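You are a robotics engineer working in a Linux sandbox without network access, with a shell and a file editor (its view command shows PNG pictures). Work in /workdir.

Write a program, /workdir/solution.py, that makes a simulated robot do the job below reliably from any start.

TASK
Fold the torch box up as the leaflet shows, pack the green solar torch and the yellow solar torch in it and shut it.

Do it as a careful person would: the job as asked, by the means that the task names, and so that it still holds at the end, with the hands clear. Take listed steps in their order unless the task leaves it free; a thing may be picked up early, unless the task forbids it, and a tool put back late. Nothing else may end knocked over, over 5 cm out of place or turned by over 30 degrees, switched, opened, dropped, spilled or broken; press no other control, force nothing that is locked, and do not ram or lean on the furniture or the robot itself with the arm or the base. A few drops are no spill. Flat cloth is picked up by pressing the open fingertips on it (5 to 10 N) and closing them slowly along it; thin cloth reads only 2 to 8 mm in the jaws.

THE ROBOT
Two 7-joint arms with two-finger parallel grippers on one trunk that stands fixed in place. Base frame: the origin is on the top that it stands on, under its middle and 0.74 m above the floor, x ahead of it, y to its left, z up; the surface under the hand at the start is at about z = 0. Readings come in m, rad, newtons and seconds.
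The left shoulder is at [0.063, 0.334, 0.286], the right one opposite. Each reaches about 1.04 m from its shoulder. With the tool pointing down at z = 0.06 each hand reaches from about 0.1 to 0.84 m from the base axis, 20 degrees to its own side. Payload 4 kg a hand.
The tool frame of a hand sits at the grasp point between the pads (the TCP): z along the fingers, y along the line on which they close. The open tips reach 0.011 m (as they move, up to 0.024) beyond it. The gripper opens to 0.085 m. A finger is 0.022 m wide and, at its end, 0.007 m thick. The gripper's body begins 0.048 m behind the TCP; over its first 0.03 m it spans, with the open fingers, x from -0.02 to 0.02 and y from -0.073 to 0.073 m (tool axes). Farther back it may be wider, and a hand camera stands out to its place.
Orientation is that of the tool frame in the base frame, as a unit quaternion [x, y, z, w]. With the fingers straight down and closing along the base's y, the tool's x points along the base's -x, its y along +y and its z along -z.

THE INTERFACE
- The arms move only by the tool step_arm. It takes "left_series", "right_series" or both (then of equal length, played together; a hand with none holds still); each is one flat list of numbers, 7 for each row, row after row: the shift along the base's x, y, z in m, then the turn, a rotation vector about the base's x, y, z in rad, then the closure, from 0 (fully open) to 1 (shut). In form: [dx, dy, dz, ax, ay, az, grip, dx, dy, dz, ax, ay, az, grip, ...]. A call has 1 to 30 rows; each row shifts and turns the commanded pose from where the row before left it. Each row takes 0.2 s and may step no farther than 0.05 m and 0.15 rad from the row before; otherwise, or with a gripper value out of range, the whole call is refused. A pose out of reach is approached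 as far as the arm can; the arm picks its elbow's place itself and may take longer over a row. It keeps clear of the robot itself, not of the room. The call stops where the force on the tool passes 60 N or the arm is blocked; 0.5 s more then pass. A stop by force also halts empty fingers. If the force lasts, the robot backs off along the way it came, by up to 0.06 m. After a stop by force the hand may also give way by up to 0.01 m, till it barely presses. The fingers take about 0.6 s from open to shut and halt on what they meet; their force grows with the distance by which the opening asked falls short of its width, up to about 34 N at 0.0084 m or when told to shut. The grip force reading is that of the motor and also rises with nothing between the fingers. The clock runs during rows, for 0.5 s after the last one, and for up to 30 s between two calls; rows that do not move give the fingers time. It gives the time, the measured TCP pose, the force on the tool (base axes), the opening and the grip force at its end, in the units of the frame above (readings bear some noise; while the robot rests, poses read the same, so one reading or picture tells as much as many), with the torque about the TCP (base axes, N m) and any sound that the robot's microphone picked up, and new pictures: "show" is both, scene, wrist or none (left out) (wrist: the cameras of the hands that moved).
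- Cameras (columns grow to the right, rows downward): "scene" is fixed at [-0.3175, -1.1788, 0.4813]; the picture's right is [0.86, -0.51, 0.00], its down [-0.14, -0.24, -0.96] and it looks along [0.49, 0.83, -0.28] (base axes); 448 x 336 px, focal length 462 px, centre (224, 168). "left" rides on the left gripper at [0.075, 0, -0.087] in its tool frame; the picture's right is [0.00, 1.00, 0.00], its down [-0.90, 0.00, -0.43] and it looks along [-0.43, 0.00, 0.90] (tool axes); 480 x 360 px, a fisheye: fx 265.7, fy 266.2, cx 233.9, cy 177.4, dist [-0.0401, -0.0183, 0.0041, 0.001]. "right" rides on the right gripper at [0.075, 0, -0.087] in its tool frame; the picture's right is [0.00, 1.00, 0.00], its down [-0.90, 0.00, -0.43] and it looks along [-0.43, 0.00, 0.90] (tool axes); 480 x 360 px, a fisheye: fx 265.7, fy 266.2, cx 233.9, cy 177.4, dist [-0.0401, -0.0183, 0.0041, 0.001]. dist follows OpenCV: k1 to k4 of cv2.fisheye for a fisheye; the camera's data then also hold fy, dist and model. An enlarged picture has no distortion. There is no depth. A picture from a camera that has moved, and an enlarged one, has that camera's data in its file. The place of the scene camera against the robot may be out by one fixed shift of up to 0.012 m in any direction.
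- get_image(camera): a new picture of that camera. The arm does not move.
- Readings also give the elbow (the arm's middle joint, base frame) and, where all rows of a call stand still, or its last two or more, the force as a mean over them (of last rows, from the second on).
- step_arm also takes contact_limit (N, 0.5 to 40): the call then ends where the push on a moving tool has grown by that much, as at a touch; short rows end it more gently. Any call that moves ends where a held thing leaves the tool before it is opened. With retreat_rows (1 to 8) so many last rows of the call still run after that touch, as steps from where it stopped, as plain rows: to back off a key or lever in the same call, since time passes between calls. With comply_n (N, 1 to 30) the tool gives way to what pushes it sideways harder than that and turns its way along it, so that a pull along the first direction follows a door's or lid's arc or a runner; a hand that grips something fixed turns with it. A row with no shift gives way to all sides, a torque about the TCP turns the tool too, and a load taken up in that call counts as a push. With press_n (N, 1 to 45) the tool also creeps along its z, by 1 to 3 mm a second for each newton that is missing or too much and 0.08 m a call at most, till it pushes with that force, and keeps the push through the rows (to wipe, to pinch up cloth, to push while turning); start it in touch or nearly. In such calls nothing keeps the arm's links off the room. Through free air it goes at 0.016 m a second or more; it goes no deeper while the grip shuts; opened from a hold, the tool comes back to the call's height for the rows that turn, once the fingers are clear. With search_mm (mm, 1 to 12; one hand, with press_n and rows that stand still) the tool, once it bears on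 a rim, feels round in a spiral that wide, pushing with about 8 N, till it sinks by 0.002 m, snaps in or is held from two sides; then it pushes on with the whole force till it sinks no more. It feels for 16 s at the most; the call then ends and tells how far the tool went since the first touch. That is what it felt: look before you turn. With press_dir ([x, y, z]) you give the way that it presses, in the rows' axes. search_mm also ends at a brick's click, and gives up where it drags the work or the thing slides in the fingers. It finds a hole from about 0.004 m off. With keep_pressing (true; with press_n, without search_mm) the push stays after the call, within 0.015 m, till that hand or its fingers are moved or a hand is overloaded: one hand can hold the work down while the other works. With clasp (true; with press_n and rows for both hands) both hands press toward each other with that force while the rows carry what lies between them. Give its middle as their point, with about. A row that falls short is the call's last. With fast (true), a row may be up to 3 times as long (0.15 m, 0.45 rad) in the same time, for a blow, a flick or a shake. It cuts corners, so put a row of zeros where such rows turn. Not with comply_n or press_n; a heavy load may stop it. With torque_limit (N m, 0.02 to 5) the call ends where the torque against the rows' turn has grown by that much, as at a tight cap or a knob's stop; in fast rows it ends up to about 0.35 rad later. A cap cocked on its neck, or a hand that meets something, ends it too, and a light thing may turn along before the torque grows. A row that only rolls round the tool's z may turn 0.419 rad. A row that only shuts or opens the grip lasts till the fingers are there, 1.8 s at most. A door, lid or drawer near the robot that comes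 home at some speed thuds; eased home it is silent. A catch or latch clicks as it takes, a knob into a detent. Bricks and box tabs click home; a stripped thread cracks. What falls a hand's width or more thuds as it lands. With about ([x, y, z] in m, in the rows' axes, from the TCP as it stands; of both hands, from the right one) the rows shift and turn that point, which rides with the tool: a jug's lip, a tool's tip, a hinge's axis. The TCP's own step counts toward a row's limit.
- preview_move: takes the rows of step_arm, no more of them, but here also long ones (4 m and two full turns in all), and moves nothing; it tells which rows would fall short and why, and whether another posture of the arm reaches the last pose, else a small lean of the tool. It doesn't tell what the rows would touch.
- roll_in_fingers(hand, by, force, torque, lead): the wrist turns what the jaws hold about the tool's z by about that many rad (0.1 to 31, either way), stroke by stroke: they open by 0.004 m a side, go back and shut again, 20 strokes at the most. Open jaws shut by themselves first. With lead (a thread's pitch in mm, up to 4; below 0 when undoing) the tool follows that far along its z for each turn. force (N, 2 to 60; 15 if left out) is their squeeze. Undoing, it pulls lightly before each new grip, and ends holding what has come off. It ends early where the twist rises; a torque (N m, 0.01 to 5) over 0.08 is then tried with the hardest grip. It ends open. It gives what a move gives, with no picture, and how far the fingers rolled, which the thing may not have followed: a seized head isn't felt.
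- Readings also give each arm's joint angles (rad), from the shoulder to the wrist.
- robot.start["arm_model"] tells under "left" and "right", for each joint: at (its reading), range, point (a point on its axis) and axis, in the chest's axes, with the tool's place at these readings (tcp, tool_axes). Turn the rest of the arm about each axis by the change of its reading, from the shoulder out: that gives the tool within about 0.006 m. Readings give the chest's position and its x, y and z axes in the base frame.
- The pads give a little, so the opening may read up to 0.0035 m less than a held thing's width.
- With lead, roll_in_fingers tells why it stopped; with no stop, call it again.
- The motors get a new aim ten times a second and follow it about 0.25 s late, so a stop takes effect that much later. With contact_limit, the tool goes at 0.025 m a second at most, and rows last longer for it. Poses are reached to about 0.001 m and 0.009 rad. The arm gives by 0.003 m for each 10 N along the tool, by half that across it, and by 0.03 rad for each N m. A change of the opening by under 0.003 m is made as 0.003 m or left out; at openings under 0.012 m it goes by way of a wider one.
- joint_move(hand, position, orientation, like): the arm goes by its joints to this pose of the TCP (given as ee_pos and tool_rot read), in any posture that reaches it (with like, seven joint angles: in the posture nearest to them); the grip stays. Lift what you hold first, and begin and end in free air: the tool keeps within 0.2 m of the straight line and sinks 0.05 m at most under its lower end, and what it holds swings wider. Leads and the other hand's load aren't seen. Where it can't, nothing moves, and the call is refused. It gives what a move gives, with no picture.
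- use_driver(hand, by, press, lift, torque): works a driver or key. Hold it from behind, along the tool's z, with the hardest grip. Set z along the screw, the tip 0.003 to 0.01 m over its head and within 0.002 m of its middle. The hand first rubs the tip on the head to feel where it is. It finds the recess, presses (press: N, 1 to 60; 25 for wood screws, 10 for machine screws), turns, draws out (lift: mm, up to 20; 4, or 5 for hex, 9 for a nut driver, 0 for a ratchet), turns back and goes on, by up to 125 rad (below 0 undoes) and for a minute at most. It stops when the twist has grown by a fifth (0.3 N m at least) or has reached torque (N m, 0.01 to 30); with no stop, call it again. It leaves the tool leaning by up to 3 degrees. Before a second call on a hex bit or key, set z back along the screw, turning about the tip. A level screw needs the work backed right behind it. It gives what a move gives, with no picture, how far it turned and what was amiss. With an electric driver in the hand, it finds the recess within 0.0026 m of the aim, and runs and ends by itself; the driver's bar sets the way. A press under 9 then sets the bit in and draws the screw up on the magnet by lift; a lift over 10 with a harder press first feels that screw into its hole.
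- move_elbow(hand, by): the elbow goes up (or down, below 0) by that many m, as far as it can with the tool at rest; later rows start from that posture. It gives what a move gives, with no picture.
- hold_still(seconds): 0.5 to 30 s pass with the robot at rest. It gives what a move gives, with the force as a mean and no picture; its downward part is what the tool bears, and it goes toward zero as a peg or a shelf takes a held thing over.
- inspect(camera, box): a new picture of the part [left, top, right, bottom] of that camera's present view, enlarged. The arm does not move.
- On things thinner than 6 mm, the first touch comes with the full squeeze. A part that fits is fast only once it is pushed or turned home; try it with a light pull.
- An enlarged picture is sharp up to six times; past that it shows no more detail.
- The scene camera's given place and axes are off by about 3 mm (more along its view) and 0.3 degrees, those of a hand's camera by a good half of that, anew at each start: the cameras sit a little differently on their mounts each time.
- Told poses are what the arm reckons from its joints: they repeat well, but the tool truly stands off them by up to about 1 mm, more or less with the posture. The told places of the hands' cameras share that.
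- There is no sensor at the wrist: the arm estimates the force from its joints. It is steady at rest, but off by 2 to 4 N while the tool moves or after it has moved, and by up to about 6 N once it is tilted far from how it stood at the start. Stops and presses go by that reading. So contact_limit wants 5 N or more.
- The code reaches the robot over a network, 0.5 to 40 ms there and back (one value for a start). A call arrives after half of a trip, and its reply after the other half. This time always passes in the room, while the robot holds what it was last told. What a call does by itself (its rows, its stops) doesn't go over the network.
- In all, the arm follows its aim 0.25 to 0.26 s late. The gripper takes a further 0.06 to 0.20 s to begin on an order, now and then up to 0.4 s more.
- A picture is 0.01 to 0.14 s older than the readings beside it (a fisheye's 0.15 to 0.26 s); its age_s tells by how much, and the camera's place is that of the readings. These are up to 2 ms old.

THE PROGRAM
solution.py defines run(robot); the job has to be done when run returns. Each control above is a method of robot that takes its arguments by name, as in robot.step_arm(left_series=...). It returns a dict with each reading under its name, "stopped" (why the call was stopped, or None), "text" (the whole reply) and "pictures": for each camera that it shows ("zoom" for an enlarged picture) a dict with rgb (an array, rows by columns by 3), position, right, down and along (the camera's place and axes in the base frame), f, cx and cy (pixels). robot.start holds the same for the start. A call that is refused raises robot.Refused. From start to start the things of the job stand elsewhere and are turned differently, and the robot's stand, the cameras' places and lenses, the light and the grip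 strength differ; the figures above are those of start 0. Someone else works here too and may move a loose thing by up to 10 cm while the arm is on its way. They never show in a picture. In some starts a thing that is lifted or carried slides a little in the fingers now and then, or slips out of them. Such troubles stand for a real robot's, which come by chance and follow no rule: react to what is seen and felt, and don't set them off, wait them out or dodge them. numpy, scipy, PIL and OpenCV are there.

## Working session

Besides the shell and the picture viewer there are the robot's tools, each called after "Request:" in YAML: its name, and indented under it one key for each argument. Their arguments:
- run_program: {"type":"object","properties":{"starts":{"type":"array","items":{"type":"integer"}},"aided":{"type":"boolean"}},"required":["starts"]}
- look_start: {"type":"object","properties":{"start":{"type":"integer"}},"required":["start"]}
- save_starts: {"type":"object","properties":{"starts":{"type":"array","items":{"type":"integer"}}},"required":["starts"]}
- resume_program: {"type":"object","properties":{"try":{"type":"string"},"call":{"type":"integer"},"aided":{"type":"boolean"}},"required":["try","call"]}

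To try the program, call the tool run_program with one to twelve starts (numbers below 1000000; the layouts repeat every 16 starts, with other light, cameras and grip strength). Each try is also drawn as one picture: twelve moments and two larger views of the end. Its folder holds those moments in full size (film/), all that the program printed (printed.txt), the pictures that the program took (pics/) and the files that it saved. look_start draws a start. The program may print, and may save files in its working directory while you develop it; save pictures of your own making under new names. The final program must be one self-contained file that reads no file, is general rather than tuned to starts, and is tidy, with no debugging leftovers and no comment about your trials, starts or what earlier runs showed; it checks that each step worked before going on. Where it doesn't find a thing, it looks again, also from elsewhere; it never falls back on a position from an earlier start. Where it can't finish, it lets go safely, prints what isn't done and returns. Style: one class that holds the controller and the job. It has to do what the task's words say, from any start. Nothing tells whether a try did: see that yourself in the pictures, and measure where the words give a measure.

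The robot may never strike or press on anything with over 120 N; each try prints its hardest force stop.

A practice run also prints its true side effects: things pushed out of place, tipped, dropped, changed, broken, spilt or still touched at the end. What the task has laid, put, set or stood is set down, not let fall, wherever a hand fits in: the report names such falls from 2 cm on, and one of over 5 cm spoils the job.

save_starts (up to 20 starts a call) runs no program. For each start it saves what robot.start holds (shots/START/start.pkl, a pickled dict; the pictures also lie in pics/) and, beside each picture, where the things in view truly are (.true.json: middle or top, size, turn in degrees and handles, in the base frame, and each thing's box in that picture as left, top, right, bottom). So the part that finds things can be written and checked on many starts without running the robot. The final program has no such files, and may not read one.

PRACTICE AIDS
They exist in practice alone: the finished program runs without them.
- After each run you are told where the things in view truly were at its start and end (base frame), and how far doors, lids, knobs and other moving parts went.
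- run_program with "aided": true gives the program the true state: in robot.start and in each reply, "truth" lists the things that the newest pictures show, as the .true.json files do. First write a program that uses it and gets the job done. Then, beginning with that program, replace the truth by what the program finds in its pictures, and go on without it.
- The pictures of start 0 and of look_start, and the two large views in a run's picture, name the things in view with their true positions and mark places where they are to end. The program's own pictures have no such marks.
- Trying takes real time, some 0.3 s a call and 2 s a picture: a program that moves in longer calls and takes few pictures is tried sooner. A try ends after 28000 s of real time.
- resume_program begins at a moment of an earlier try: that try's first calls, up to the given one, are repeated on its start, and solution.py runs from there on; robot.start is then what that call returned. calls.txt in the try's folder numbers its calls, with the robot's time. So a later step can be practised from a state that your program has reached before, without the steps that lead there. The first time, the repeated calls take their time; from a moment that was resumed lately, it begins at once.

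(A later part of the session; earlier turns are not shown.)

Request:
run_program:
  starts: [12]
  aided: true

```text
start 12: the program crashed; ended at 216 s after 78 calls; force stops 0; side effects: none; picture: runs/015_start12/film.png
truly, at the start (base frame, m): torch box middle [0.244, -0.089, 0.001], turned 166.0 degrees; green solar torch middle [0.254, -0.553, 0.024], turned 120.0 degrees; torch box inside top [0.244, -0.091, 0.002], turned 166.0 degrees; yellow solar torch middle [0.245, 0.199, 0.024], turned 86.0 degrees; torch box left front ear middle [0.403, -0.016, 0.001], turned to -0.0 degrees (shut 90.0, open 0.0); torch box left side middle [0.377, -0.122, 0.001], turned to -0.0 degrees (shut 90.0, open 0.0); torch box front wall middle [0.272, 0.023, 0.001], turned to -0.0 degrees (shut 90.0, open 0.0); torch box wall top middle [0.28, 0.057, 0.001], turned to -0.0 degrees (shut 90.0, open 0.0); solar lid middle [0.167, -0.95, 0.005], turned 90.0 degrees; torch box inner wall middle [0.288, 0.091, 0.001], turned to -0.0 degrees (shut 90.0, open 0.0); torch box left back ear middle [0.351, -0.228, 0.001], turned to 0.0 degrees (shut 90.0, open 0.0); torch box back wall middle [0.217, -0.201, 0.001], turned to -0.0 degrees (shut 90.0, open 0.0); mirror cone middle [0.037, -0.95, 0.009], turned 90.0 degrees; torch box right front ear middle [0.138, 0.049, 0.001], turned to -0.0 degrees (shut 90.0, open 0.0); torch box right side middle [0.112, -0.057, 0.001], turned to -0.0 degrees (shut 90.0, open 0.0); torch box left lid wing middle [0.312, -0.344, 0.001], turned to 0.0 degrees (shut 90.0, open 0.0)
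truly, at the end (base frame, m): torch box middle [0.255, 0.061, 0.001], turned 180.0 degrees; green solar torch middle [0.254, -0.553, 0.024], turned 120.0 degrees; torch box inside top [0.255, 0.059, 0.002], turned 180.0 degrees; yellow solar torch middle [0.193, -0.7, 0.024], turned 90.0 degrees; torch box right side middle [0.149, 0.061, 0.034], turned to 86.7 degrees (shut 90.0, open 0.0); torch box left front ear middle [0.36, 0.17, 0.034], turned to 0.7 degrees (shut 90.0, open 0.0); torch box right back ear middle [0.148, -0.048, 0.034], turned to -3.3 degrees (shut 90.0, open 0.0); torch box back wall middle [0.255, -0.055, 0.001], turned to 0.0 degrees (shut 90.0, open 0.0); torch box right front ear middle [0.145, 0.17, 0.033], turned to -9.2 degrees (shut 90.0, open 0.0); torch box left side middle [0.361, 0.06, 0.034], turned to 86.3 degrees (shut 90.0, open 0.0); torch box front wall middle [0.255, 0.176, 0.001], turned to -0.0 degrees (shut 90.0, open 0.0); torch box wall top middle [0.255, 0.211, 0.001], turned to 1.2 degrees (shut 90.0, open 0.0); torch box inner wall middle [0.255, 0.246, 0.002], turned to 0.0 degrees (shut 90.0, open 0.0); torch box left back ear middle [0.361, -0.049, 0.034], turned to -1.1 degrees (shut 90.0, open 0.0); torch box lid middle [0.255, -0.166, 0.001], turned to -0.0 degrees (shut 90.0, open 0.0); torch box right lid wing middle [0.129, -0.17, 0.001], turned to 0.2 degrees (shut 90.0, open 0.0)
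truly, parts that move: torch box left front ear turns from 90 (shut) to 0 (open) degrees: -0 at the start, -19.6 to 1.9 on the way, 0.7 at the end; torch box left side turns from 90 (shut) to 0 (open) degrees: -0 at the start, -0 to 146.6 on the way, 86.3 at the end; torch box front wall turns from 90 (shut) to 0 (open) degrees: -0 at the start, -0 to 0.5 on the way, -0 at the end; torch box wall top turns from 90 (shut) to 0 (open) degrees: -0 at the start, -0 to 1.2 on the way, 1.2 at the end; torch box inner wall turns from 90 (shut) to 0 (open) degrees: -0 at the start, -0 to -0 on the way, 0 at the end; torch box left back ear turns from 90 (shut) to 0 (open) degrees: 0 at the start, -19.5 to 1.9 on the way, -1.1 at the end; torch box back wall turns from 90 (shut) to 0 (open) degrees: -0 at the start, -0.5 to 0.1 on the way, 0 at the end; torch box right front ear turns from 90 (shut) to 0 (open) degrees: -0 at the start, -22.2 to 0.3 on the way, -9.2 at the end
[0.065, -0.065, 0.065, 1.88, 0.003, 1.323, 0.002] [-0.232, -0.056, -0.209, 1.869, -0.016, 1.326, 0.024]
#5 t=16 start: [0.244, -0.089] 166.0   | room 0.000 elb 0.04 F 1
#16 t=43 parked: [0.244, -0.089] 166.0   | room 0.027 elb 0.08 F 4
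#28 t=73 far side: [0.244, -0.09] 166.0  lbe=-7 lfe=-7 ls=86 | room 0.021 elb 0.03 F 16
#37 t=91 dragged: [0.254, 0.061] -180.0  lbe=-7 lfe=-7 ls=86 | room 0.038 elb 0.13 F 2
#48 t=122 near side: [0.255, 0.06] 180.0  lbe=-7 lfe=-7 ls=86 rbe=-9 rfe=-9 rs=87 | room 0.012 elb 0.13 F 17
#58 t=155 ear: [0.255, 0.061] 180.0  lbe=1 lfe=-7 ls=86 rbe=-9 rfe=-9 rs=87 | room 0.007 elb 0.02 F 12
#68 t=187 ear: [0.255, 0.06] 180.0  lbe=1 lfe=-7 ls=86 rbe=-3 rfe=-9 rs=87 | room 0.015 elb 0.07 F 12
#78 t=216 ear: [0.255, 0.061] 180.0  lbe=-1 ls=86 rbe=-3 rfe=-9 rs=87 wt=1 | room 0.021 elb 0.15 F 10
Traceback (most recent call last):
  File "solution.py", line 522, in run
    j.fold_ear(side, end); j.ang('ear'); j.true_box()
    ~~~~~~~~~~^^^^^^^^^^^
  File "solution.py", line 437, in fold_ear
    hand, keys, _, spot = self.share(strokes, spots, avoid)
                          ~~~~~~~~~~^^^^^^^^^^^^^^^^^^^^^^^
  File "solution.py", line 332, in share
    raise Trouble("the hands cannot reach the work together")
<run_path>.Trouble: the hands cannot reach the work together
```

```bash
cd /workdir && cat main.py
```

```text
"""Fold the twin pack box, pack the two solar torches in it and shut it."""
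import itertools

import cv2
import numpy as np
from scipy.spatial.transform import Rotation

HANDS = ("left", "right")
UP = np.array([0.0, 0.0, 1.0])

# The blank, in m. u runs across it, v along it toward the lid, from the middle of its floor.
CARD = 0.002
SIDE_U, END_V, EAR_V, WALL = 0.1037, 0.082, 0.080, 0.066
LID_V, FLAP_V, WING_U = 0.148, 0.305, 0.100
FRONT_CHAIN, FLAP, WING = 0.135, 0.058, 0.059

# The hand, in m along its own axes.
TIP, PAD_HALF, PAD_THICK, OPENING = 0.0237, 0.011, 0.0075, 0.085
UPPER_ARM, FOREARM, WRIST = 0.4208, 0.3143, 0.3095


class Trouble(Exception):
    """A step did not go as planned."""


def unit(v):
    v = np.asarray(v, float)
    return v / np.linalg.norm(v)


def turn(axis, degrees):
    return Rotation.from_rotvec(unit(axis) * np.radians(degrees)).as_matrix()


def heading(degrees):
    return np.array([np.cos(np.radians(degrees)), np.sin(np.radians(degrees)), 0.0])


def bearing(v):
    return np.degrees(np.arctan2(v[1], v[0]))


def wrap(degrees):
    return (degrees + 180.0) % 360.0 - 180.0


def downward(camera, lean=0.0, toward=None):
    """Tool axes with the fingers down and the camera on the given side, the wrist leaning over."""
    x = unit([camera[0], camera[1], 0.0])
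    axes = np.column_stack([x, np.cross(-UP, x), -UP])
    return turn(np.cross(UP, toward), lean) @ axes if lean else axes


def other(hand):
    return HANDS[1 - HANDS.index(hand)]


def gap(a, b):
    """Least distance between two sets of balls, each given as rows of x, y, z, radius."""
    if not len(a) or not len(b):
        return 1.0
    square = (a[:, :3] ** 2).sum(1)[:, None] + (b[:, :3] ** 2).sum(1) - 2 * a[:, :3] @ b[:, :3].T
    return float((np.sqrt(np.maximum(square, 0)) - a[:, 3:] - b[:, 3]).min())


def balls(start, end, radius, count):
    return np.column_stack([np.linspace(start, end, count), np.full(count, radius)])


class TorchPacker:
    def __init__(self, robot):
        self.robot = robot
        self.reading = robot.start
        self.aim, self.grip, self.shoulder = {}, {}, {}
        for hand in HANDS:
            self.aim[hand] = self.pose(hand)
            self.grip[hand] = float(np.clip(1 - self.width(hand) / OPENING, 0, 1))
            foot = robot.start["arm_model"][hand]["point"][0]
            self.shoulder[hand] = np.array([foot[0], foot[1], robot.start["chest position"][2]])
        self.post = np.vstack([[[0, 0, 0.0, 0.052], [0, 0, 0.035, 0.05]],
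                               balls([0.052, 0, 0.11], [-0.08, 0, 0.11], 0.025, 6),
                               balls([0, 0, 0.1], [-0.12, 0, 0.85], 0.022, 22)])
        self.leaflet = np.zeros((0, 4))
        self.table_end = 1.0
        self.origin, self.across, self.along = np.zeros(3), heading(0), heading(-90)
        self.cruise = 0.16

    # ------------------------------------------------------------------ readings and rows

    def pose(self, hand):
        return (np.array(self.reading[hand + "_ee_pos"]),
                Rotation.from_quat(self.reading[hand + "_tool_rot"]).as_matrix())

    def width(self, hand):
        return self.reading[hand + "_grip_width"]

    def force(self, hand):
        return np.array(self.reading[hand + "_ft_force"])

    def call(self, name, **arguments):
        reply = getattr(self.robot, name)(**arguments)
        if "left_ee_pos" in reply:
            self.reading = reply
        return reply

    def rows(self, hand, keys, step, swing):
        """Rows through the keys: (position, axes) or (position, axes, grip), None for no change."""
        position, axes = self.aim[hand]
        grip, rows = self.grip[hand], []
        for key in keys:
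            new_position = position if key[0] is None else np.array(key[0], float)
            new_axes = axes if key[1] is None else key[1]
            new_grip = key[2] if len(key) > 2 else grip
            shift = new_position - position
            spin = Rotation.from_matrix(new_axes @ axes.T).as_rotvec()
            count = int(np.ceil(max(np.linalg.norm(shift) / step, np.linalg.norm(spin) / swing, 0.5) - 1e-6))
            rows += [[*(shift / count), *(spin / count), grip + (new_grip - grip) * (i + 1) / count]
                     for i in range(count)]
            position, axes, grip = new_position, new_axes, new_grip
        return rows, (position, axes)

    def move(self, hand, keys, step=0.04, swing=0.14, rest=0, **options):
        """Play the keys. Tells whether the call ended at a touch that was asked for."""
        rows, end = self.rows(hand, keys, step, swing)
        rows += [[0.0] * 6 + rows[-1][6:]] * rest
        for first in range(0, len(rows), 30):
            part = rows[first:first + 30]
            series = [float(np.clip(x, -1, 1)) for row in part for x in row]
            reply = self.call("step_arm", **{hand + "_series": series}, **options)
            self.grip[hand] = float(np.clip(part[-1][6], 0, 1))
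            if reply["stopped"]:
                self.aim[hand] = self.pose(hand)
                if "contact_limit" in options and "as much as was asked" in reply["stopped"]:
                    return True
                raise Trouble(f"the {hand} hand was {reply['stopped']}")
            if "out of reach" in reply["text"]:
                self.aim[hand] = self.pose(hand)
                raise Trouble(f"the {hand} hand fell short of its aim")
        self.aim[hand] = end
        return False

    def shift(self, hand, by, **options):
        return self.move(hand, [(self.aim[hand][0] + by, None)], **options)

    def set_grip(self, hand, grip):
        if abs(grip - self.grip[hand]) > 0.01:
            self.move(hand, [(None, None, grip)], rest=2)

    def wait(self, seconds):
        self.call("hold_still", seconds=seconds)

    # ------------------------------------------------------------------ the arms' own shape

    def posture(self, hand, position, axes):
        """Elbow, wrist, roll of the last joint and the slack to the joints' ends, with the elbow up."""
        shoulder, wrist = self.shoulder[hand], position - WRIST * axes[:, 2]
        span = np.linalg.norm(wrist - shoulder)
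        line = (wrist - shoulder) / span
        reach = np.clip(span, 0.2, 0.73)
        foot = (UPPER_ARM ** 2 - FOREARM ** 2 + reach ** 2) / (2 * reach)
        elbow = shoulder + foot * line + np.sqrt(UPPER_ARM ** 2 - foot ** 2) * unit(UP - line[2] * line)
        forearm = unit(wrist - elbow)
        bend = np.arccos(np.clip(forearm @ axes[:, 2], -1, 1))
        outward = forearm - (forearm @ axes[:, 2]) * axes[:, 2]
        roll = np.arctan2(outward @ axes[:, 1], outward @ axes[:, 0])
        twist = np.arccos(np.clip(unit(np.cross(forearm, axes[:, 2]) + 1e-9) @ unit(np.cross(UP, line)), -1, 1))
        slack = min(span - 0.243, 0.72 - span, 0.1 * (2.0 - bend), 0.1 * (bend - 0.2), 0.1 * (2.85 - abs(roll)),
                    0.1 * (2.2 - twist), 0.1 * (2.8 - abs(np.arctan2(line[1], line[0]))),
                    np.hypot(*(wrist - shoulder)[:2]) - 0.12)
        return elbow, wrist, roll, slack

    @staticmethod
    def hand_balls(position, axes, grip):
        half = (1 - grip) * OPENING / 2
        local = [[0, 0, -0.055, 0.022], [0, 0, -0.09, 0.04], [0, 0, -0.125, 0.041],
                 [0.08, 0, -0.1, 0.028], [0.055, 0.025, -0.172, 0.025], [0.055, -0.025, -0.172, 0.025]]
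        for side in (-1, 1):
            local += [[0, side * (half + 0.002), 0.0 + 0.012 * grip, 0.012],
                      [0, side * (half + 0.003), -0.017 + 0.012 * grip, 0.013],
                      [0, side * (half + 0.015), -0.036 + 0.01 * grip, 0.018],
                      [0, side * (0.6 * half + 0.031), -0.058 + 0.014 * grip, 0.02],
                      [0, side * (0.15 * half + 0.046), -0.08 + 0.018 * grip, 0.02]]
        local = np.array(local)
        return np.column_stack([position + local[:, :3] @ axes.T, local[:, 3]])

    def column(self, hand):
        return balls(self.shoulder[hand] * [1, 1, 0], self.shoulder[hand], 0.05, 7)

    def shape(self, hand, keys, grip):
        """The balls that the arm fills on its way through the keys, and its least slack."""
        parts, least, last_roll = [], 1.0, None
        for key in keys:
            position, axes = key[:2]
            elbow, wrist, roll, slack = self.posture(hand, position, axes)
            if last_roll is not None and abs(roll - last_roll) > np.pi:
                slack = -1.0
            lower = np.vstack([balls(wrist, position - 0.165 * axes[:, 2], 0.046, 4),
                               self.hand_balls(position, axes, key[2] if len(key) > 2 else grip)])
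            least, last_roll = min(least, slack, gap(lower, self.column(hand))), roll
            parts += [lower, balls(self.shoulder[hand], elbow, 0.052, 9), balls(elbow, wrist, 0.05, 7)]
        filled = np.vstack(parts)
        return filled, min(least, gap(filled, np.vstack([self.post, self.leaflet, self.column(other(hand))])))

    def standing(self, hand):
        """The balls that the arm fills now."""
        position, axes = self.pose(hand)
        elbow, wrist = np.array(self.reading[hand + "_elbow"]), position - WRIST * axes[:, 2]
        return np.vstack([balls(self.shoulder[hand], elbow, 0.052, 9), balls(elbow, wrist, 0.05, 7),
                          balls(wrist, position - 0.165 * axes[:, 2], 0.046, 4),
                          self.hand_balls(position, axes, self.grip[hand])])

    # ------------------------------------------------------------------ ways through the air

    def sweep(self, hand, points, first_axes, last_axes):
        """Poses along a polyline; the hand spins the way that its last joint has room for."""
        points = np.array(points)
        run = np.r_[0, np.cumsum(np.linalg.norm(np.diff(points, axis=0), axis=1) + 1e-6)]
        leans, rolls = [], []
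        for point, axes in ((points[0], first_axes), (points[-1], last_axes)):
            lean = Rotation.align_vectors([axes[:, 2]], [-UP])[0]
            leans.append(lean.as_rotvec())
            rolls.append(wrap(bearing(lean.inv().apply(axes[:, 0])) - bearing(point - self.shoulder[hand])))
        count = int(np.ceil(max(run[-1] / 0.04, abs(rolls[1] - rolls[0]) / 15,
                                np.linalg.norm(leans[1] - leans[0]) / 0.12, 1)))
        keys = []
        for part in np.arange(1, count + 1) / count:
            point = np.array([np.interp(part * run[-1], run, points[:, i]) for i in range(3)])
            camera = heading(bearing(point - self.shoulder[hand]) + rolls[0] + part * (rolls[1] - rolls[0]))
            lean = Rotation.from_rotvec(leans[0] + part * (leans[1] - leans[0])).as_matrix()
            keys.append((point, lean @ downward(camera)))
        return keys

    def route(self, hand, position, axes, height):
        """The shortest clear way up, across and down to the pose, or None."""
        start, start_axes = self.aim[hand]
        obstacle = self.standing(other(hand))
        now = min(self.shape(hand, [(start, start_axes)], self.grip[hand])[1], gap(self.standing(hand), obstacle))
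        there, slack = self.shape(hand, [(position, axes)], self.grip[hand])
        wanted = min(0.02, now - 0.004, slack - 0.004, gap(there, obstacle) - 0.004)
        options = []
        for rise in (0.0, 0.08):
            first = np.r_[start[:2], max(start[2], height + rise)]
            last = np.r_[position[:2], max(position[2], height + rise)]
            options.append([first, last])
            for x, y in itertools.product((0.12, 0.2, 0.28, 0.36, 0.44), np.arange(-0.6, 0.61, 0.1)):
                options.append([first, np.array([x, y, (first[2] + last[2]) / 2]), last])
            for swing in (0.3, 0.36):
                ends = [bearing(p - self.shoulder[hand]) for p in (first, last)]
                options.append([first] + [self.shoulder[hand] * [1, 1, 0] + swing * heading(a) + UP * first[2]
                                          for a in np.linspace(*ends, 7)[1:-1]] + [last])
        options.sort(key=lambda o: np.linalg.norm(np.diff([start, *o, position], axis=0), axis=1).sum())
        best, best_room = None, 0.0
        for points in options[:90]:
            keys = [(points[0], start_axes), *self.sweep(hand, points, start_axes, axes), (position, axes)]
            filled, slack = self.shape(hand, keys, self.grip[hand])
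            room = min(slack, gap(filled, obstacle))
            if room >= wanted:
                return keys
            if room > best_room:
                best, best_room = keys, room
        return best

    def travel(self, hand, position, axes, grip=None, height=None, step=0.045):
        """Bring the hand through the air to a pose that is itself in the air."""
        height = self.cruise if height is None else height
        self.aim[hand] = self.pose(hand)
        keys = self.route(hand, np.array(position, float), axes, height)
        if keys is None:
            raise Trouble(f"there is no clear way for the {hand} hand")
        if grip is not None:
            keys = keys[:1] + [(*key, grip) for key in keys[1:]]
        self.move(hand, keys, step=step, swing=0.148)
        if np.linalg.norm(self.pose(hand)[0] - position) > 0.002:
            self.aim[hand] = self.pose(hand)
            self.move(hand, [(position, axes)], step=0.02)

    def home_pose(self, hand):
        return np.array([0.34, self.shoulder[hand][1], 0.24]), downward(heading(0))

    def go_home(self, hand):
        if np.linalg.norm(self.pose(hand)[0] - self.home_pose(hand)[0]) > 0.01:
            self.travel(hand, *self.home_pose(hand))

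    def unwind(self, hand):
        """From the start, bring the arm to its own side with the elbow up and the camera outward."""
        position, axes = self.aim[hand]
        self.move(hand, [(np.r_[position[:2], 0.36], None), (np.r_[min(position[0], 0.38), position[1], 0.36], None)])
        position, axes = self.home_pose(hand)
        self.call("joint_move", hand=hand, position=[float(position[0]), float(position[1]), 0.32],
                  orientation=Rotation.from_matrix(axes).as_quat().tolist(), like=[0, 0.05, 0, 1.8, 0, 1.3, 0])
        self.aim[hand] = self.pose(hand)

    # ------------------------------------------------------------------ sharing the work

    def at(self, u, v, z=0.0):
        return self.origin + u * self.across + v * self.along + z * UP

    def wall_balls(self, *corners):
        """Balls along the top of a wall that stands on the given (u, v) line."""
        return np.vstack([balls(self.at(*a, z), self.at(*b, z), 0.003, 12)
                          for a, b in zip(corners, corners[1:]) for z in (0.035, WALL)])

    def share(self, strokes, spots=(), avoid=np.zeros((0, 4))):
        """Pick the hand and stroke, and a spot where the other hand pins the card, with the most room.

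        strokes are (cost, grip, keys, tag); spots are (cost, u, v)."""
        pins = {hand: [] for hand in HANDS}
        for hand, (cost, u, v), camera in itertools.product(HANDS, spots, range(0, 360, 45)):
            point = self.at(u, v, CARD + TIP)
            if point[0] > self.table_end - 0.02:
                continue
            axes = downward(turn(UP, camera) @ self.across)
            filled, slack = self.shape(hand, [(point, axes), (point + 0.1 * UP, axes)], 1.0)
            slack = min(slack, gap(self.hand_balls(point, axes, 1.0), avoid) + 0.015)
            if slack > 0:
                pins[hand].append((min(slack, 0.03) - cost, slack, cost, filled, (point, axes)))
        best, best_score = None, -1.0
        for hand, (cost, grip, keys, tag) in itertools.product(HANDS, strokes):
            sample = [keys[i] for i in np.unique(np.linspace(0, len(keys) - 1, 7).round().astype(int))]
            filled, slack = self.shape(hand, [(keys[0][0] + 0.08 * UP, keys[0][1])] + sample, grip)
            if slack <= 0 or min(slack, 0.03) - cost <= best_score:
                continue
            if not spots:
                best, best_score = (hand, keys, tag, None, slack), min(slack, 0.03) - cost
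            for bound, pin_slack, pin_cost, pin_filled, pin in sorted(pins[other(hand)], key=lambda p: -p[0]):
                if bound - cost <= best_score:
                    break
                room = min(slack, pin_slack, gap(filled, pin_filled))
                if room > 0 and min(room, 0.03) - cost - pin_cost > best_score:
                    best, best_score = (hand, keys, tag, pin, room), min(room, 0.03) - cost - pin_cost
        if best is None:
            raise Trouble("the hands cannot reach the work together")
        self.room = best[4]
        return best[:4]

    def touch_down(self, hand, depth):
        """Feel down for a surface; returns the height of the TCP where it barely presses."""
        if not self.shift(hand, -depth * UP, step=0.0025, contact_limit=6):
            raise Trouble(f"the {hand} hand found nothing under it")
        return self.pose(hand)[0][2]

    def pin(self, hand, spot, press=0.006):
        """Hold the card down on the table with the shut fingertips."""
        point, axes = spot
        self.go_home(other(hand))
        self.travel(hand, point + 0.008 * UP, axes, grip=1.0)
        self.shift(hand, -(0.008 + press) * UP, step=0.004)
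        if self.force(hand)[2] < 7:
            raise Trouble("the card is not pinned")

    def lift_off(self, hand):
        self.shift(hand, 0.025 * UP, step=0.012)

    # ------------------------------------------------------------------ strokes

    @staticmethod
    def leading(point, inward, camera, lean=0.0):
        """The pose that puts the fingertip's leading edge at the point; the wrist leans back."""
        axes = downward(camera, lean, -inward)
        side = np.sign(camera @ inward)
        return point - axes @ [side * PAD_HALF, 0, TIP], axes

    def raising_stroke(self, hinge, outward, length, angle, camera):
        """Push on the edge of a flat panel, carry it up by friction, then fold it over by its back."""
        keys = [self.leading(hinge + (length + 0.008) * outward, -outward, camera)]
        for a in [*np.arange(0, 90, 6.0), *np.arange(90, angle, 10.0), angle]:
            radius = length - 0.003 if a <= 90 else length - 0.018
            sink = np.interp(a, [0, 12, 60, 90, 100], [0, 0.0015, 0.002, 0.016, 0]) if a <= 90 else 0.0
            face = CARD / 2 * (a > 60)
            c, s = np.cos(np.radians(a)), np.sin(np.radians(a))
            point = hinge + (radius * c + face * s) * outward + (radius * s - sink + (a > 90) * (CARD / 2 - face * c)) * UP
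            keys.append(self.leading(point, -outward, camera))
        return keys

    def fold_over(self, hinges, outward, length, angle, spots, avoid=np.zeros((0, 4))):
        """Crease a panel that lies flat on the table so far that it springs back to upright."""
        strokes = [(cost, 1.0, self.raising_stroke(hinge, outward, length, angle, side * outward), None)
                   for cost, hinge in hinges for side in (1, -1)]
        hand, keys, _, spot = self.share(strokes, spots, avoid)
        self.pin(other(hand), spot)
        self.travel(hand, keys[0][0] + 0.008 * UP, keys[0][1], grip=1.0)
        self.settle_on_table(hand, keys[0][0])
        self.move(hand, keys[1:2], step=0.003)
        self.move(hand, keys[2:], step=0.01)
        self.wait(7)
        back = keys[:-int((angle - 90) / 10) - 2:-1]
        self.move(hand, back + [(back[-1][0] + 0.015 * outward, None)], step=0.015)
        self.shift(hand, 0.04 * UP)
        self.lift_off(other(hand))
        return hand

    def settle_on_table(self, hand, position):
        self.move(hand, [(position - 0.0007 * UP, None)], step=0.004)

    # ------------------------------------------------------------------ the leaflet's steps

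    def raise_side(self, side):
        hinges = [(0.02 * abs(v), self.at(side * SIDE_U, v)) for v in (0, -0.035, 0.035, -0.068, 0.068)]
        spots = [(0.02 * abs(v), -side * u, v) for u in (0.0, 0.025, 0.05) for v in (0, -0.06, 0.06)]
        avoid = np.vstack([self.wall_balls((u * side, -0.14), (u * side, 0.14)) for u in (-SIDE_U, 0.07, SIDE_U)])
        self.fold_over(hinges, side * self.across, WALL, 149, spots, avoid)

    def drag(self, origin, across):
        """Take the far side between the fingers and slide the box to a new place."""
        strokes = []
        spin = wrap(bearing(across) - bearing(self.across))
        for v, side in itertools.product((0, -0.05, 0.05), (1, -1)):
            grasp = self.at(SIDE_U, v, WALL - 0.024 + TIP) - self.origin
            keys = []
            for part in np.linspace(0, 1, 9):
                spun = turn(UP, part * spin)
                keys.append((self.origin + part * (origin - self.origin) + spun @ grasp, downward(spun @ self.along * side)))
            strokes.append((0.05 * abs(v), 0.7, keys, None))
        hand, keys, _, _ = self.share(strokes)
        self.go_home(other(hand))
        self.travel(hand, keys[0][0] + 0.05 * UP, keys[0][1], grip=0.5)
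        self.move(hand, keys[:1], step=0.015)
        self.move(hand, [(None, None, 0.75), (None, None, 0.9), (None, None, 1.0)], rest=3)
        self.move(hand, [(p + 0.001 * UP, axes) for p, axes in keys], step=0.015, swing=0.05)
        self.move(hand, [(p, None) for p, _ in keys[-1:]])
        self.set_grip(hand, 0.65)
        self.shift(hand, 0.05 * UP, step=0.02)
        self.origin, self.across, self.along = origin, across, turn(UP, spin) @ self.along

    def fold_ear(self, side, end, reach=128):
        """Walk a finger round the ear's hinge, from outside the side wall to inside the box."""
        hinge = self.at(side * SIDE_U, end * EAR_V, 0.042 + TIP)
        out, inward = end * self.along, -side * self.across
        points = [hinge + 0.042 * (np.cos(a) * out + np.sin(a) * inward)
                  for a in np.radians(np.linspace(-32, reach, 17))]
        strokes = [(0.0, 1.0, [(p, downward(camera)) for p in points], None)
                   for camera in (out, -out, inward, -inward)]
        spots = [(0.0, u, v) for u in (-0.05, 0, 0.05) for v in (-end * 0.02, -end * 0.14, -end * 0.18)]
        spots += [(0.004, -side * 0.07, end * 0.2)]
        avoid = np.vstack([self.wall_balls((s * 0.045, -0.095), (s * SIDE_U, -EAR_V), (s * SIDE_U, EAR_V), (s * 0.045, 0.095))
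                           for s in (1, -1)] + [self.wall_balls((s * SIDE_U, -0.14), (s * SIDE_U, 0.14)) for s in (1, -1)])
        hand, keys, _, spot = self.share(strokes, spots, avoid)
        self.pin(other(hand), spot, press=0.004)
        self.travel(hand, keys[0][0] + 0.04 * UP, keys[0][1], grip=1.0)
        self.move(hand, keys, step=0.012)
        self.wait(6)
        self.move(hand, keys[:4:-1], step=0.015)
        self.shift(hand, 0.05 * UP)
        self.lift_off(other(hand))

    # ------------------------------------------------------------------ the torches

    def torch_grasp(self, middle, axis, side):
        return np.r_[middle[:2], 0.0] - 0.014 * axis + 0.029 * UP, downward(side * axis)

    def carry(self, middle, axis, places, height):
        """Take a torch by its body and set it down at the best of the places (cost, middle, axis)."""
        strokes = []
        for (cost, new_middle, new_axis), side, lean in itertools.product(places, (1, -1), (0, 15, -15)):
            (start, axes), (end, end_axes) = self.torch_grasp(middle, axis, side), self.torch_grasp(new_middle, new_axis, side)
            axes, end_axes = turn(axes[:, 1], lean) @ axes, turn(end_axes[:, 1], lean) @ end_axes
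            strokes.append((cost + 0.0003 * abs(lean), 0.3, [(start, axes), (end + new_middle[2] * UP, end_axes)], None))
        hand, keys, _, _ = self.share(strokes)
        self.go_home(other(hand))
        self.travel(hand, keys[0][0] + 0.06 * UP, keys[0][1], grip=0.15)
        self.move(hand, keys[:1], step=0.02)
        self.move(hand, [(None, None, 0.35), (None, None, 0.5), (None, None, 1.0)], rest=3)
        if not 0.03 < self.width(hand) < 0.05:
            raise Trouble("the torch is not between the fingers")
        self.shift(hand, 0.02 * UP, step=0.01)
        self.travel(hand, keys[1][0] + 0.015 * UP, keys[1][1], height=height, step=0.03)
        self.move(hand, keys[1:], step=0.005)
        self.set_grip(hand, 0.38)
        self.shift(hand, 0.07 * UP, step=0.02)
        return hand
```

```bash
cd /workdir && cat dev/aid.py && cat dev/t1.py && cat mk.sh && ls runs | tail -5 && ls runs/015_start12 runs/015_start12/film && cat runs/015_start12/calls.txt | tail -50
```

```text
# ---------------------------------------------------------------- dev
import pickle, time
np.set_printoptions(precision=4, suppress=True, linewidth=200)
class Dev(TorchPacker):
    def __init__(self, robot, n0=0):
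        self.truth = {}; self.n = n0; self.shots = []; self.room = 0
        super().__init__(robot); self.take(robot.start)
        for h in HANDS:
            if self.width(h) < 0.004: self.grip[h] = 1.0
    def take(self, r):
        for t in r.get('truth') or []: self.truth[t['name'].replace('torch box ', '')] = t
    def call(self, name, **a):
        r = super().call(name, **a); self.n += 1; self.take(r)
        if name == 'step_arm':
            for h in HANDS:
                if h + '_series' in a:
                    dev = np.linalg.norm(self.posture(h, *self.pose(h))[0] - r[h + '_elbow'])
                    self.maxdev = max(getattr(self, 'maxdev', 0), dev)
                    self.maxf = max(getattr(self, 'maxf', 0), np.linalg.norm(self.force(h)))
        for l in r['text'].split('\n'):
            if 'click' in l or 'thud' in l or 'sound' in l or 'heard' in l: print('   [%d]' % self.n, l)
        return r
    def ang(self, tag='', cams=('scene',)):
        for c in cams: self.call('get_image', camera=c)
        b = self.truth['torch box']
        short = lambda n: ''.join(w[0] for w in n.split()) if n.count(' ') else n
        print('#%d t=%.0f %s:' % (self.n, self.reading['time'], tag), b['centre'][:2], b['yaw'], b['tilt'] or '', ' '.join('%s=%.0f' % (short(n), t['now']) for n, t in sorted(self.truth.items()) if 'now' in t and abs(t['now']) > 0.9),
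              '| room %.3f elb %.2f F %.0f' % (self.room, getattr(self, 'maxdev', 0), getattr(self, 'maxf', 0))); self.maxdev = self.maxf = 0
    def true_box(self):
        b = self.truth['torch box']; self.origin = np.array([*b['centre'][:2], 0.])
        along = heading(b['yaw'] + 90); ac = heading(b['yaw'])
        self.along = along; self.across = ac * np.sign(ac[0]); self.s = -np.sign(along[1])
    def true_torch(self, name):
        t = self.truth[name + ' solar torch']; return np.array(t['centre']), heading(t['yaw'] + 90)
    def true_leaflet(self):
        t = self.truth.get('box leaflet')
        if t:
            a, b, c = heading(t['yaw']), heading(t['yaw'] + 90), np.array(t['centre']) * [1, 1, 0]
            self.leaflet = np.vstack([balls(c - 0.2 * a + (z * 0.55 - 0.0965 + 0.012) * b + z * UP, c + 0.2 * a + (z * 0.55 - 0.0965 + 0.012) * b + z * UP, 0.012, 21) for z in np.arange(0.005, 0.266, 0.02)])
def run(robot):
    j = Dev(robot); j.true_box(); j.table_end = 0.39
    for h in HANDS: j.unwind(h)
    print(j.reading['left_joint angles'], j.reading['right_joint angles'])
    j.ang('start')
    j.carry(*j.true_torch('yellow'), [(0, np.array([0.2, -0.70, 0]), heading(180)), (0, np.array([0.2, -0.70, 0]), heading(0))], 0.12); j.ang('parked')
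    j.raise_side(1); j.ang('far side'); j.true_box()
    j.drag(np.array([0.255, 0.06, 0]), heading(0)); j.ang('dragged'); j.true_box()
    j.raise_side(-1); j.ang('near side'); j.true_box()
    for end in (1, -1):
        for side in (1, -1):
            j.fold_ear(side, end); j.ang('ear'); j.true_box()
    for h in HANDS: j.go_home(h)
    j.ang('end')
#!/bin/bash
cat /workdir/main.py "$@" > /workdir/solution.py
python3 -m py_compile /workdir/solution.py
011_start4
012_start2
013_start2
014_start2
015_start12
runs/015_start12:
calls.txt
film
film.png
pics
printed.txt
solution.py

runs/015_start12/film:
00_0s.png
01_16s.png
02_39s.png
03_55s.png
04_73s.png
05_91s.png
06_103s.png
07_122s.png
08_150s.png
09_175s.png
10_200s.png
11_216s.png
29 75.1 s step_arm
30 80.4 s step_arm
31 81.7 s step_arm
32 84.0 s step_arm
33 88.0 s step_arm
34 88.7 s step_arm
35 90.0 s step_arm
36 91.1 s step_arm
37 91.1 s get_image
38 95.5 s step_arm
39 96.8 s step_arm
40 103.3 s step_arm
41 104.5 s step_arm
42 105.8 s step_arm
43 110.5 s step_arm
44 118.0 s hold_still
45 119.9 s step_arm
46 120.6 s step_arm
47 121.7 s step_arm
48 121.8 s get_image
49 128.5 s step_arm
50 133.2 s step_arm
51 134.3 s step_arm
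52 138.9 s step_arm
53 143.4 s step_arm
54 149.9 s hold_still
55 152.8 s step_arm
56 153.7 s step_arm
57 154.8 s step_arm
58 154.9 s get_image
59 159.7 s step_arm
60 164.3 s step_arm
61 165.4 s step_arm
62 170.4 s step_arm
63 175.1 s step_arm
64 181.6 s hold_still
65 185.3 s step_arm
66 186.2 s step_arm
67 187.3 s step_arm
68 187.3 s get_image
69 190.4 s step_arm
70 194.6 s step_arm
71 195.8 s step_arm
72 200.1 s step_arm
73 204.6 s step_arm
74 211.1 s hold_still
75 214.0 s step_arm
76 215.0 s step_arm
77 216.1 s step_arm
78 216.1 s get_image
```

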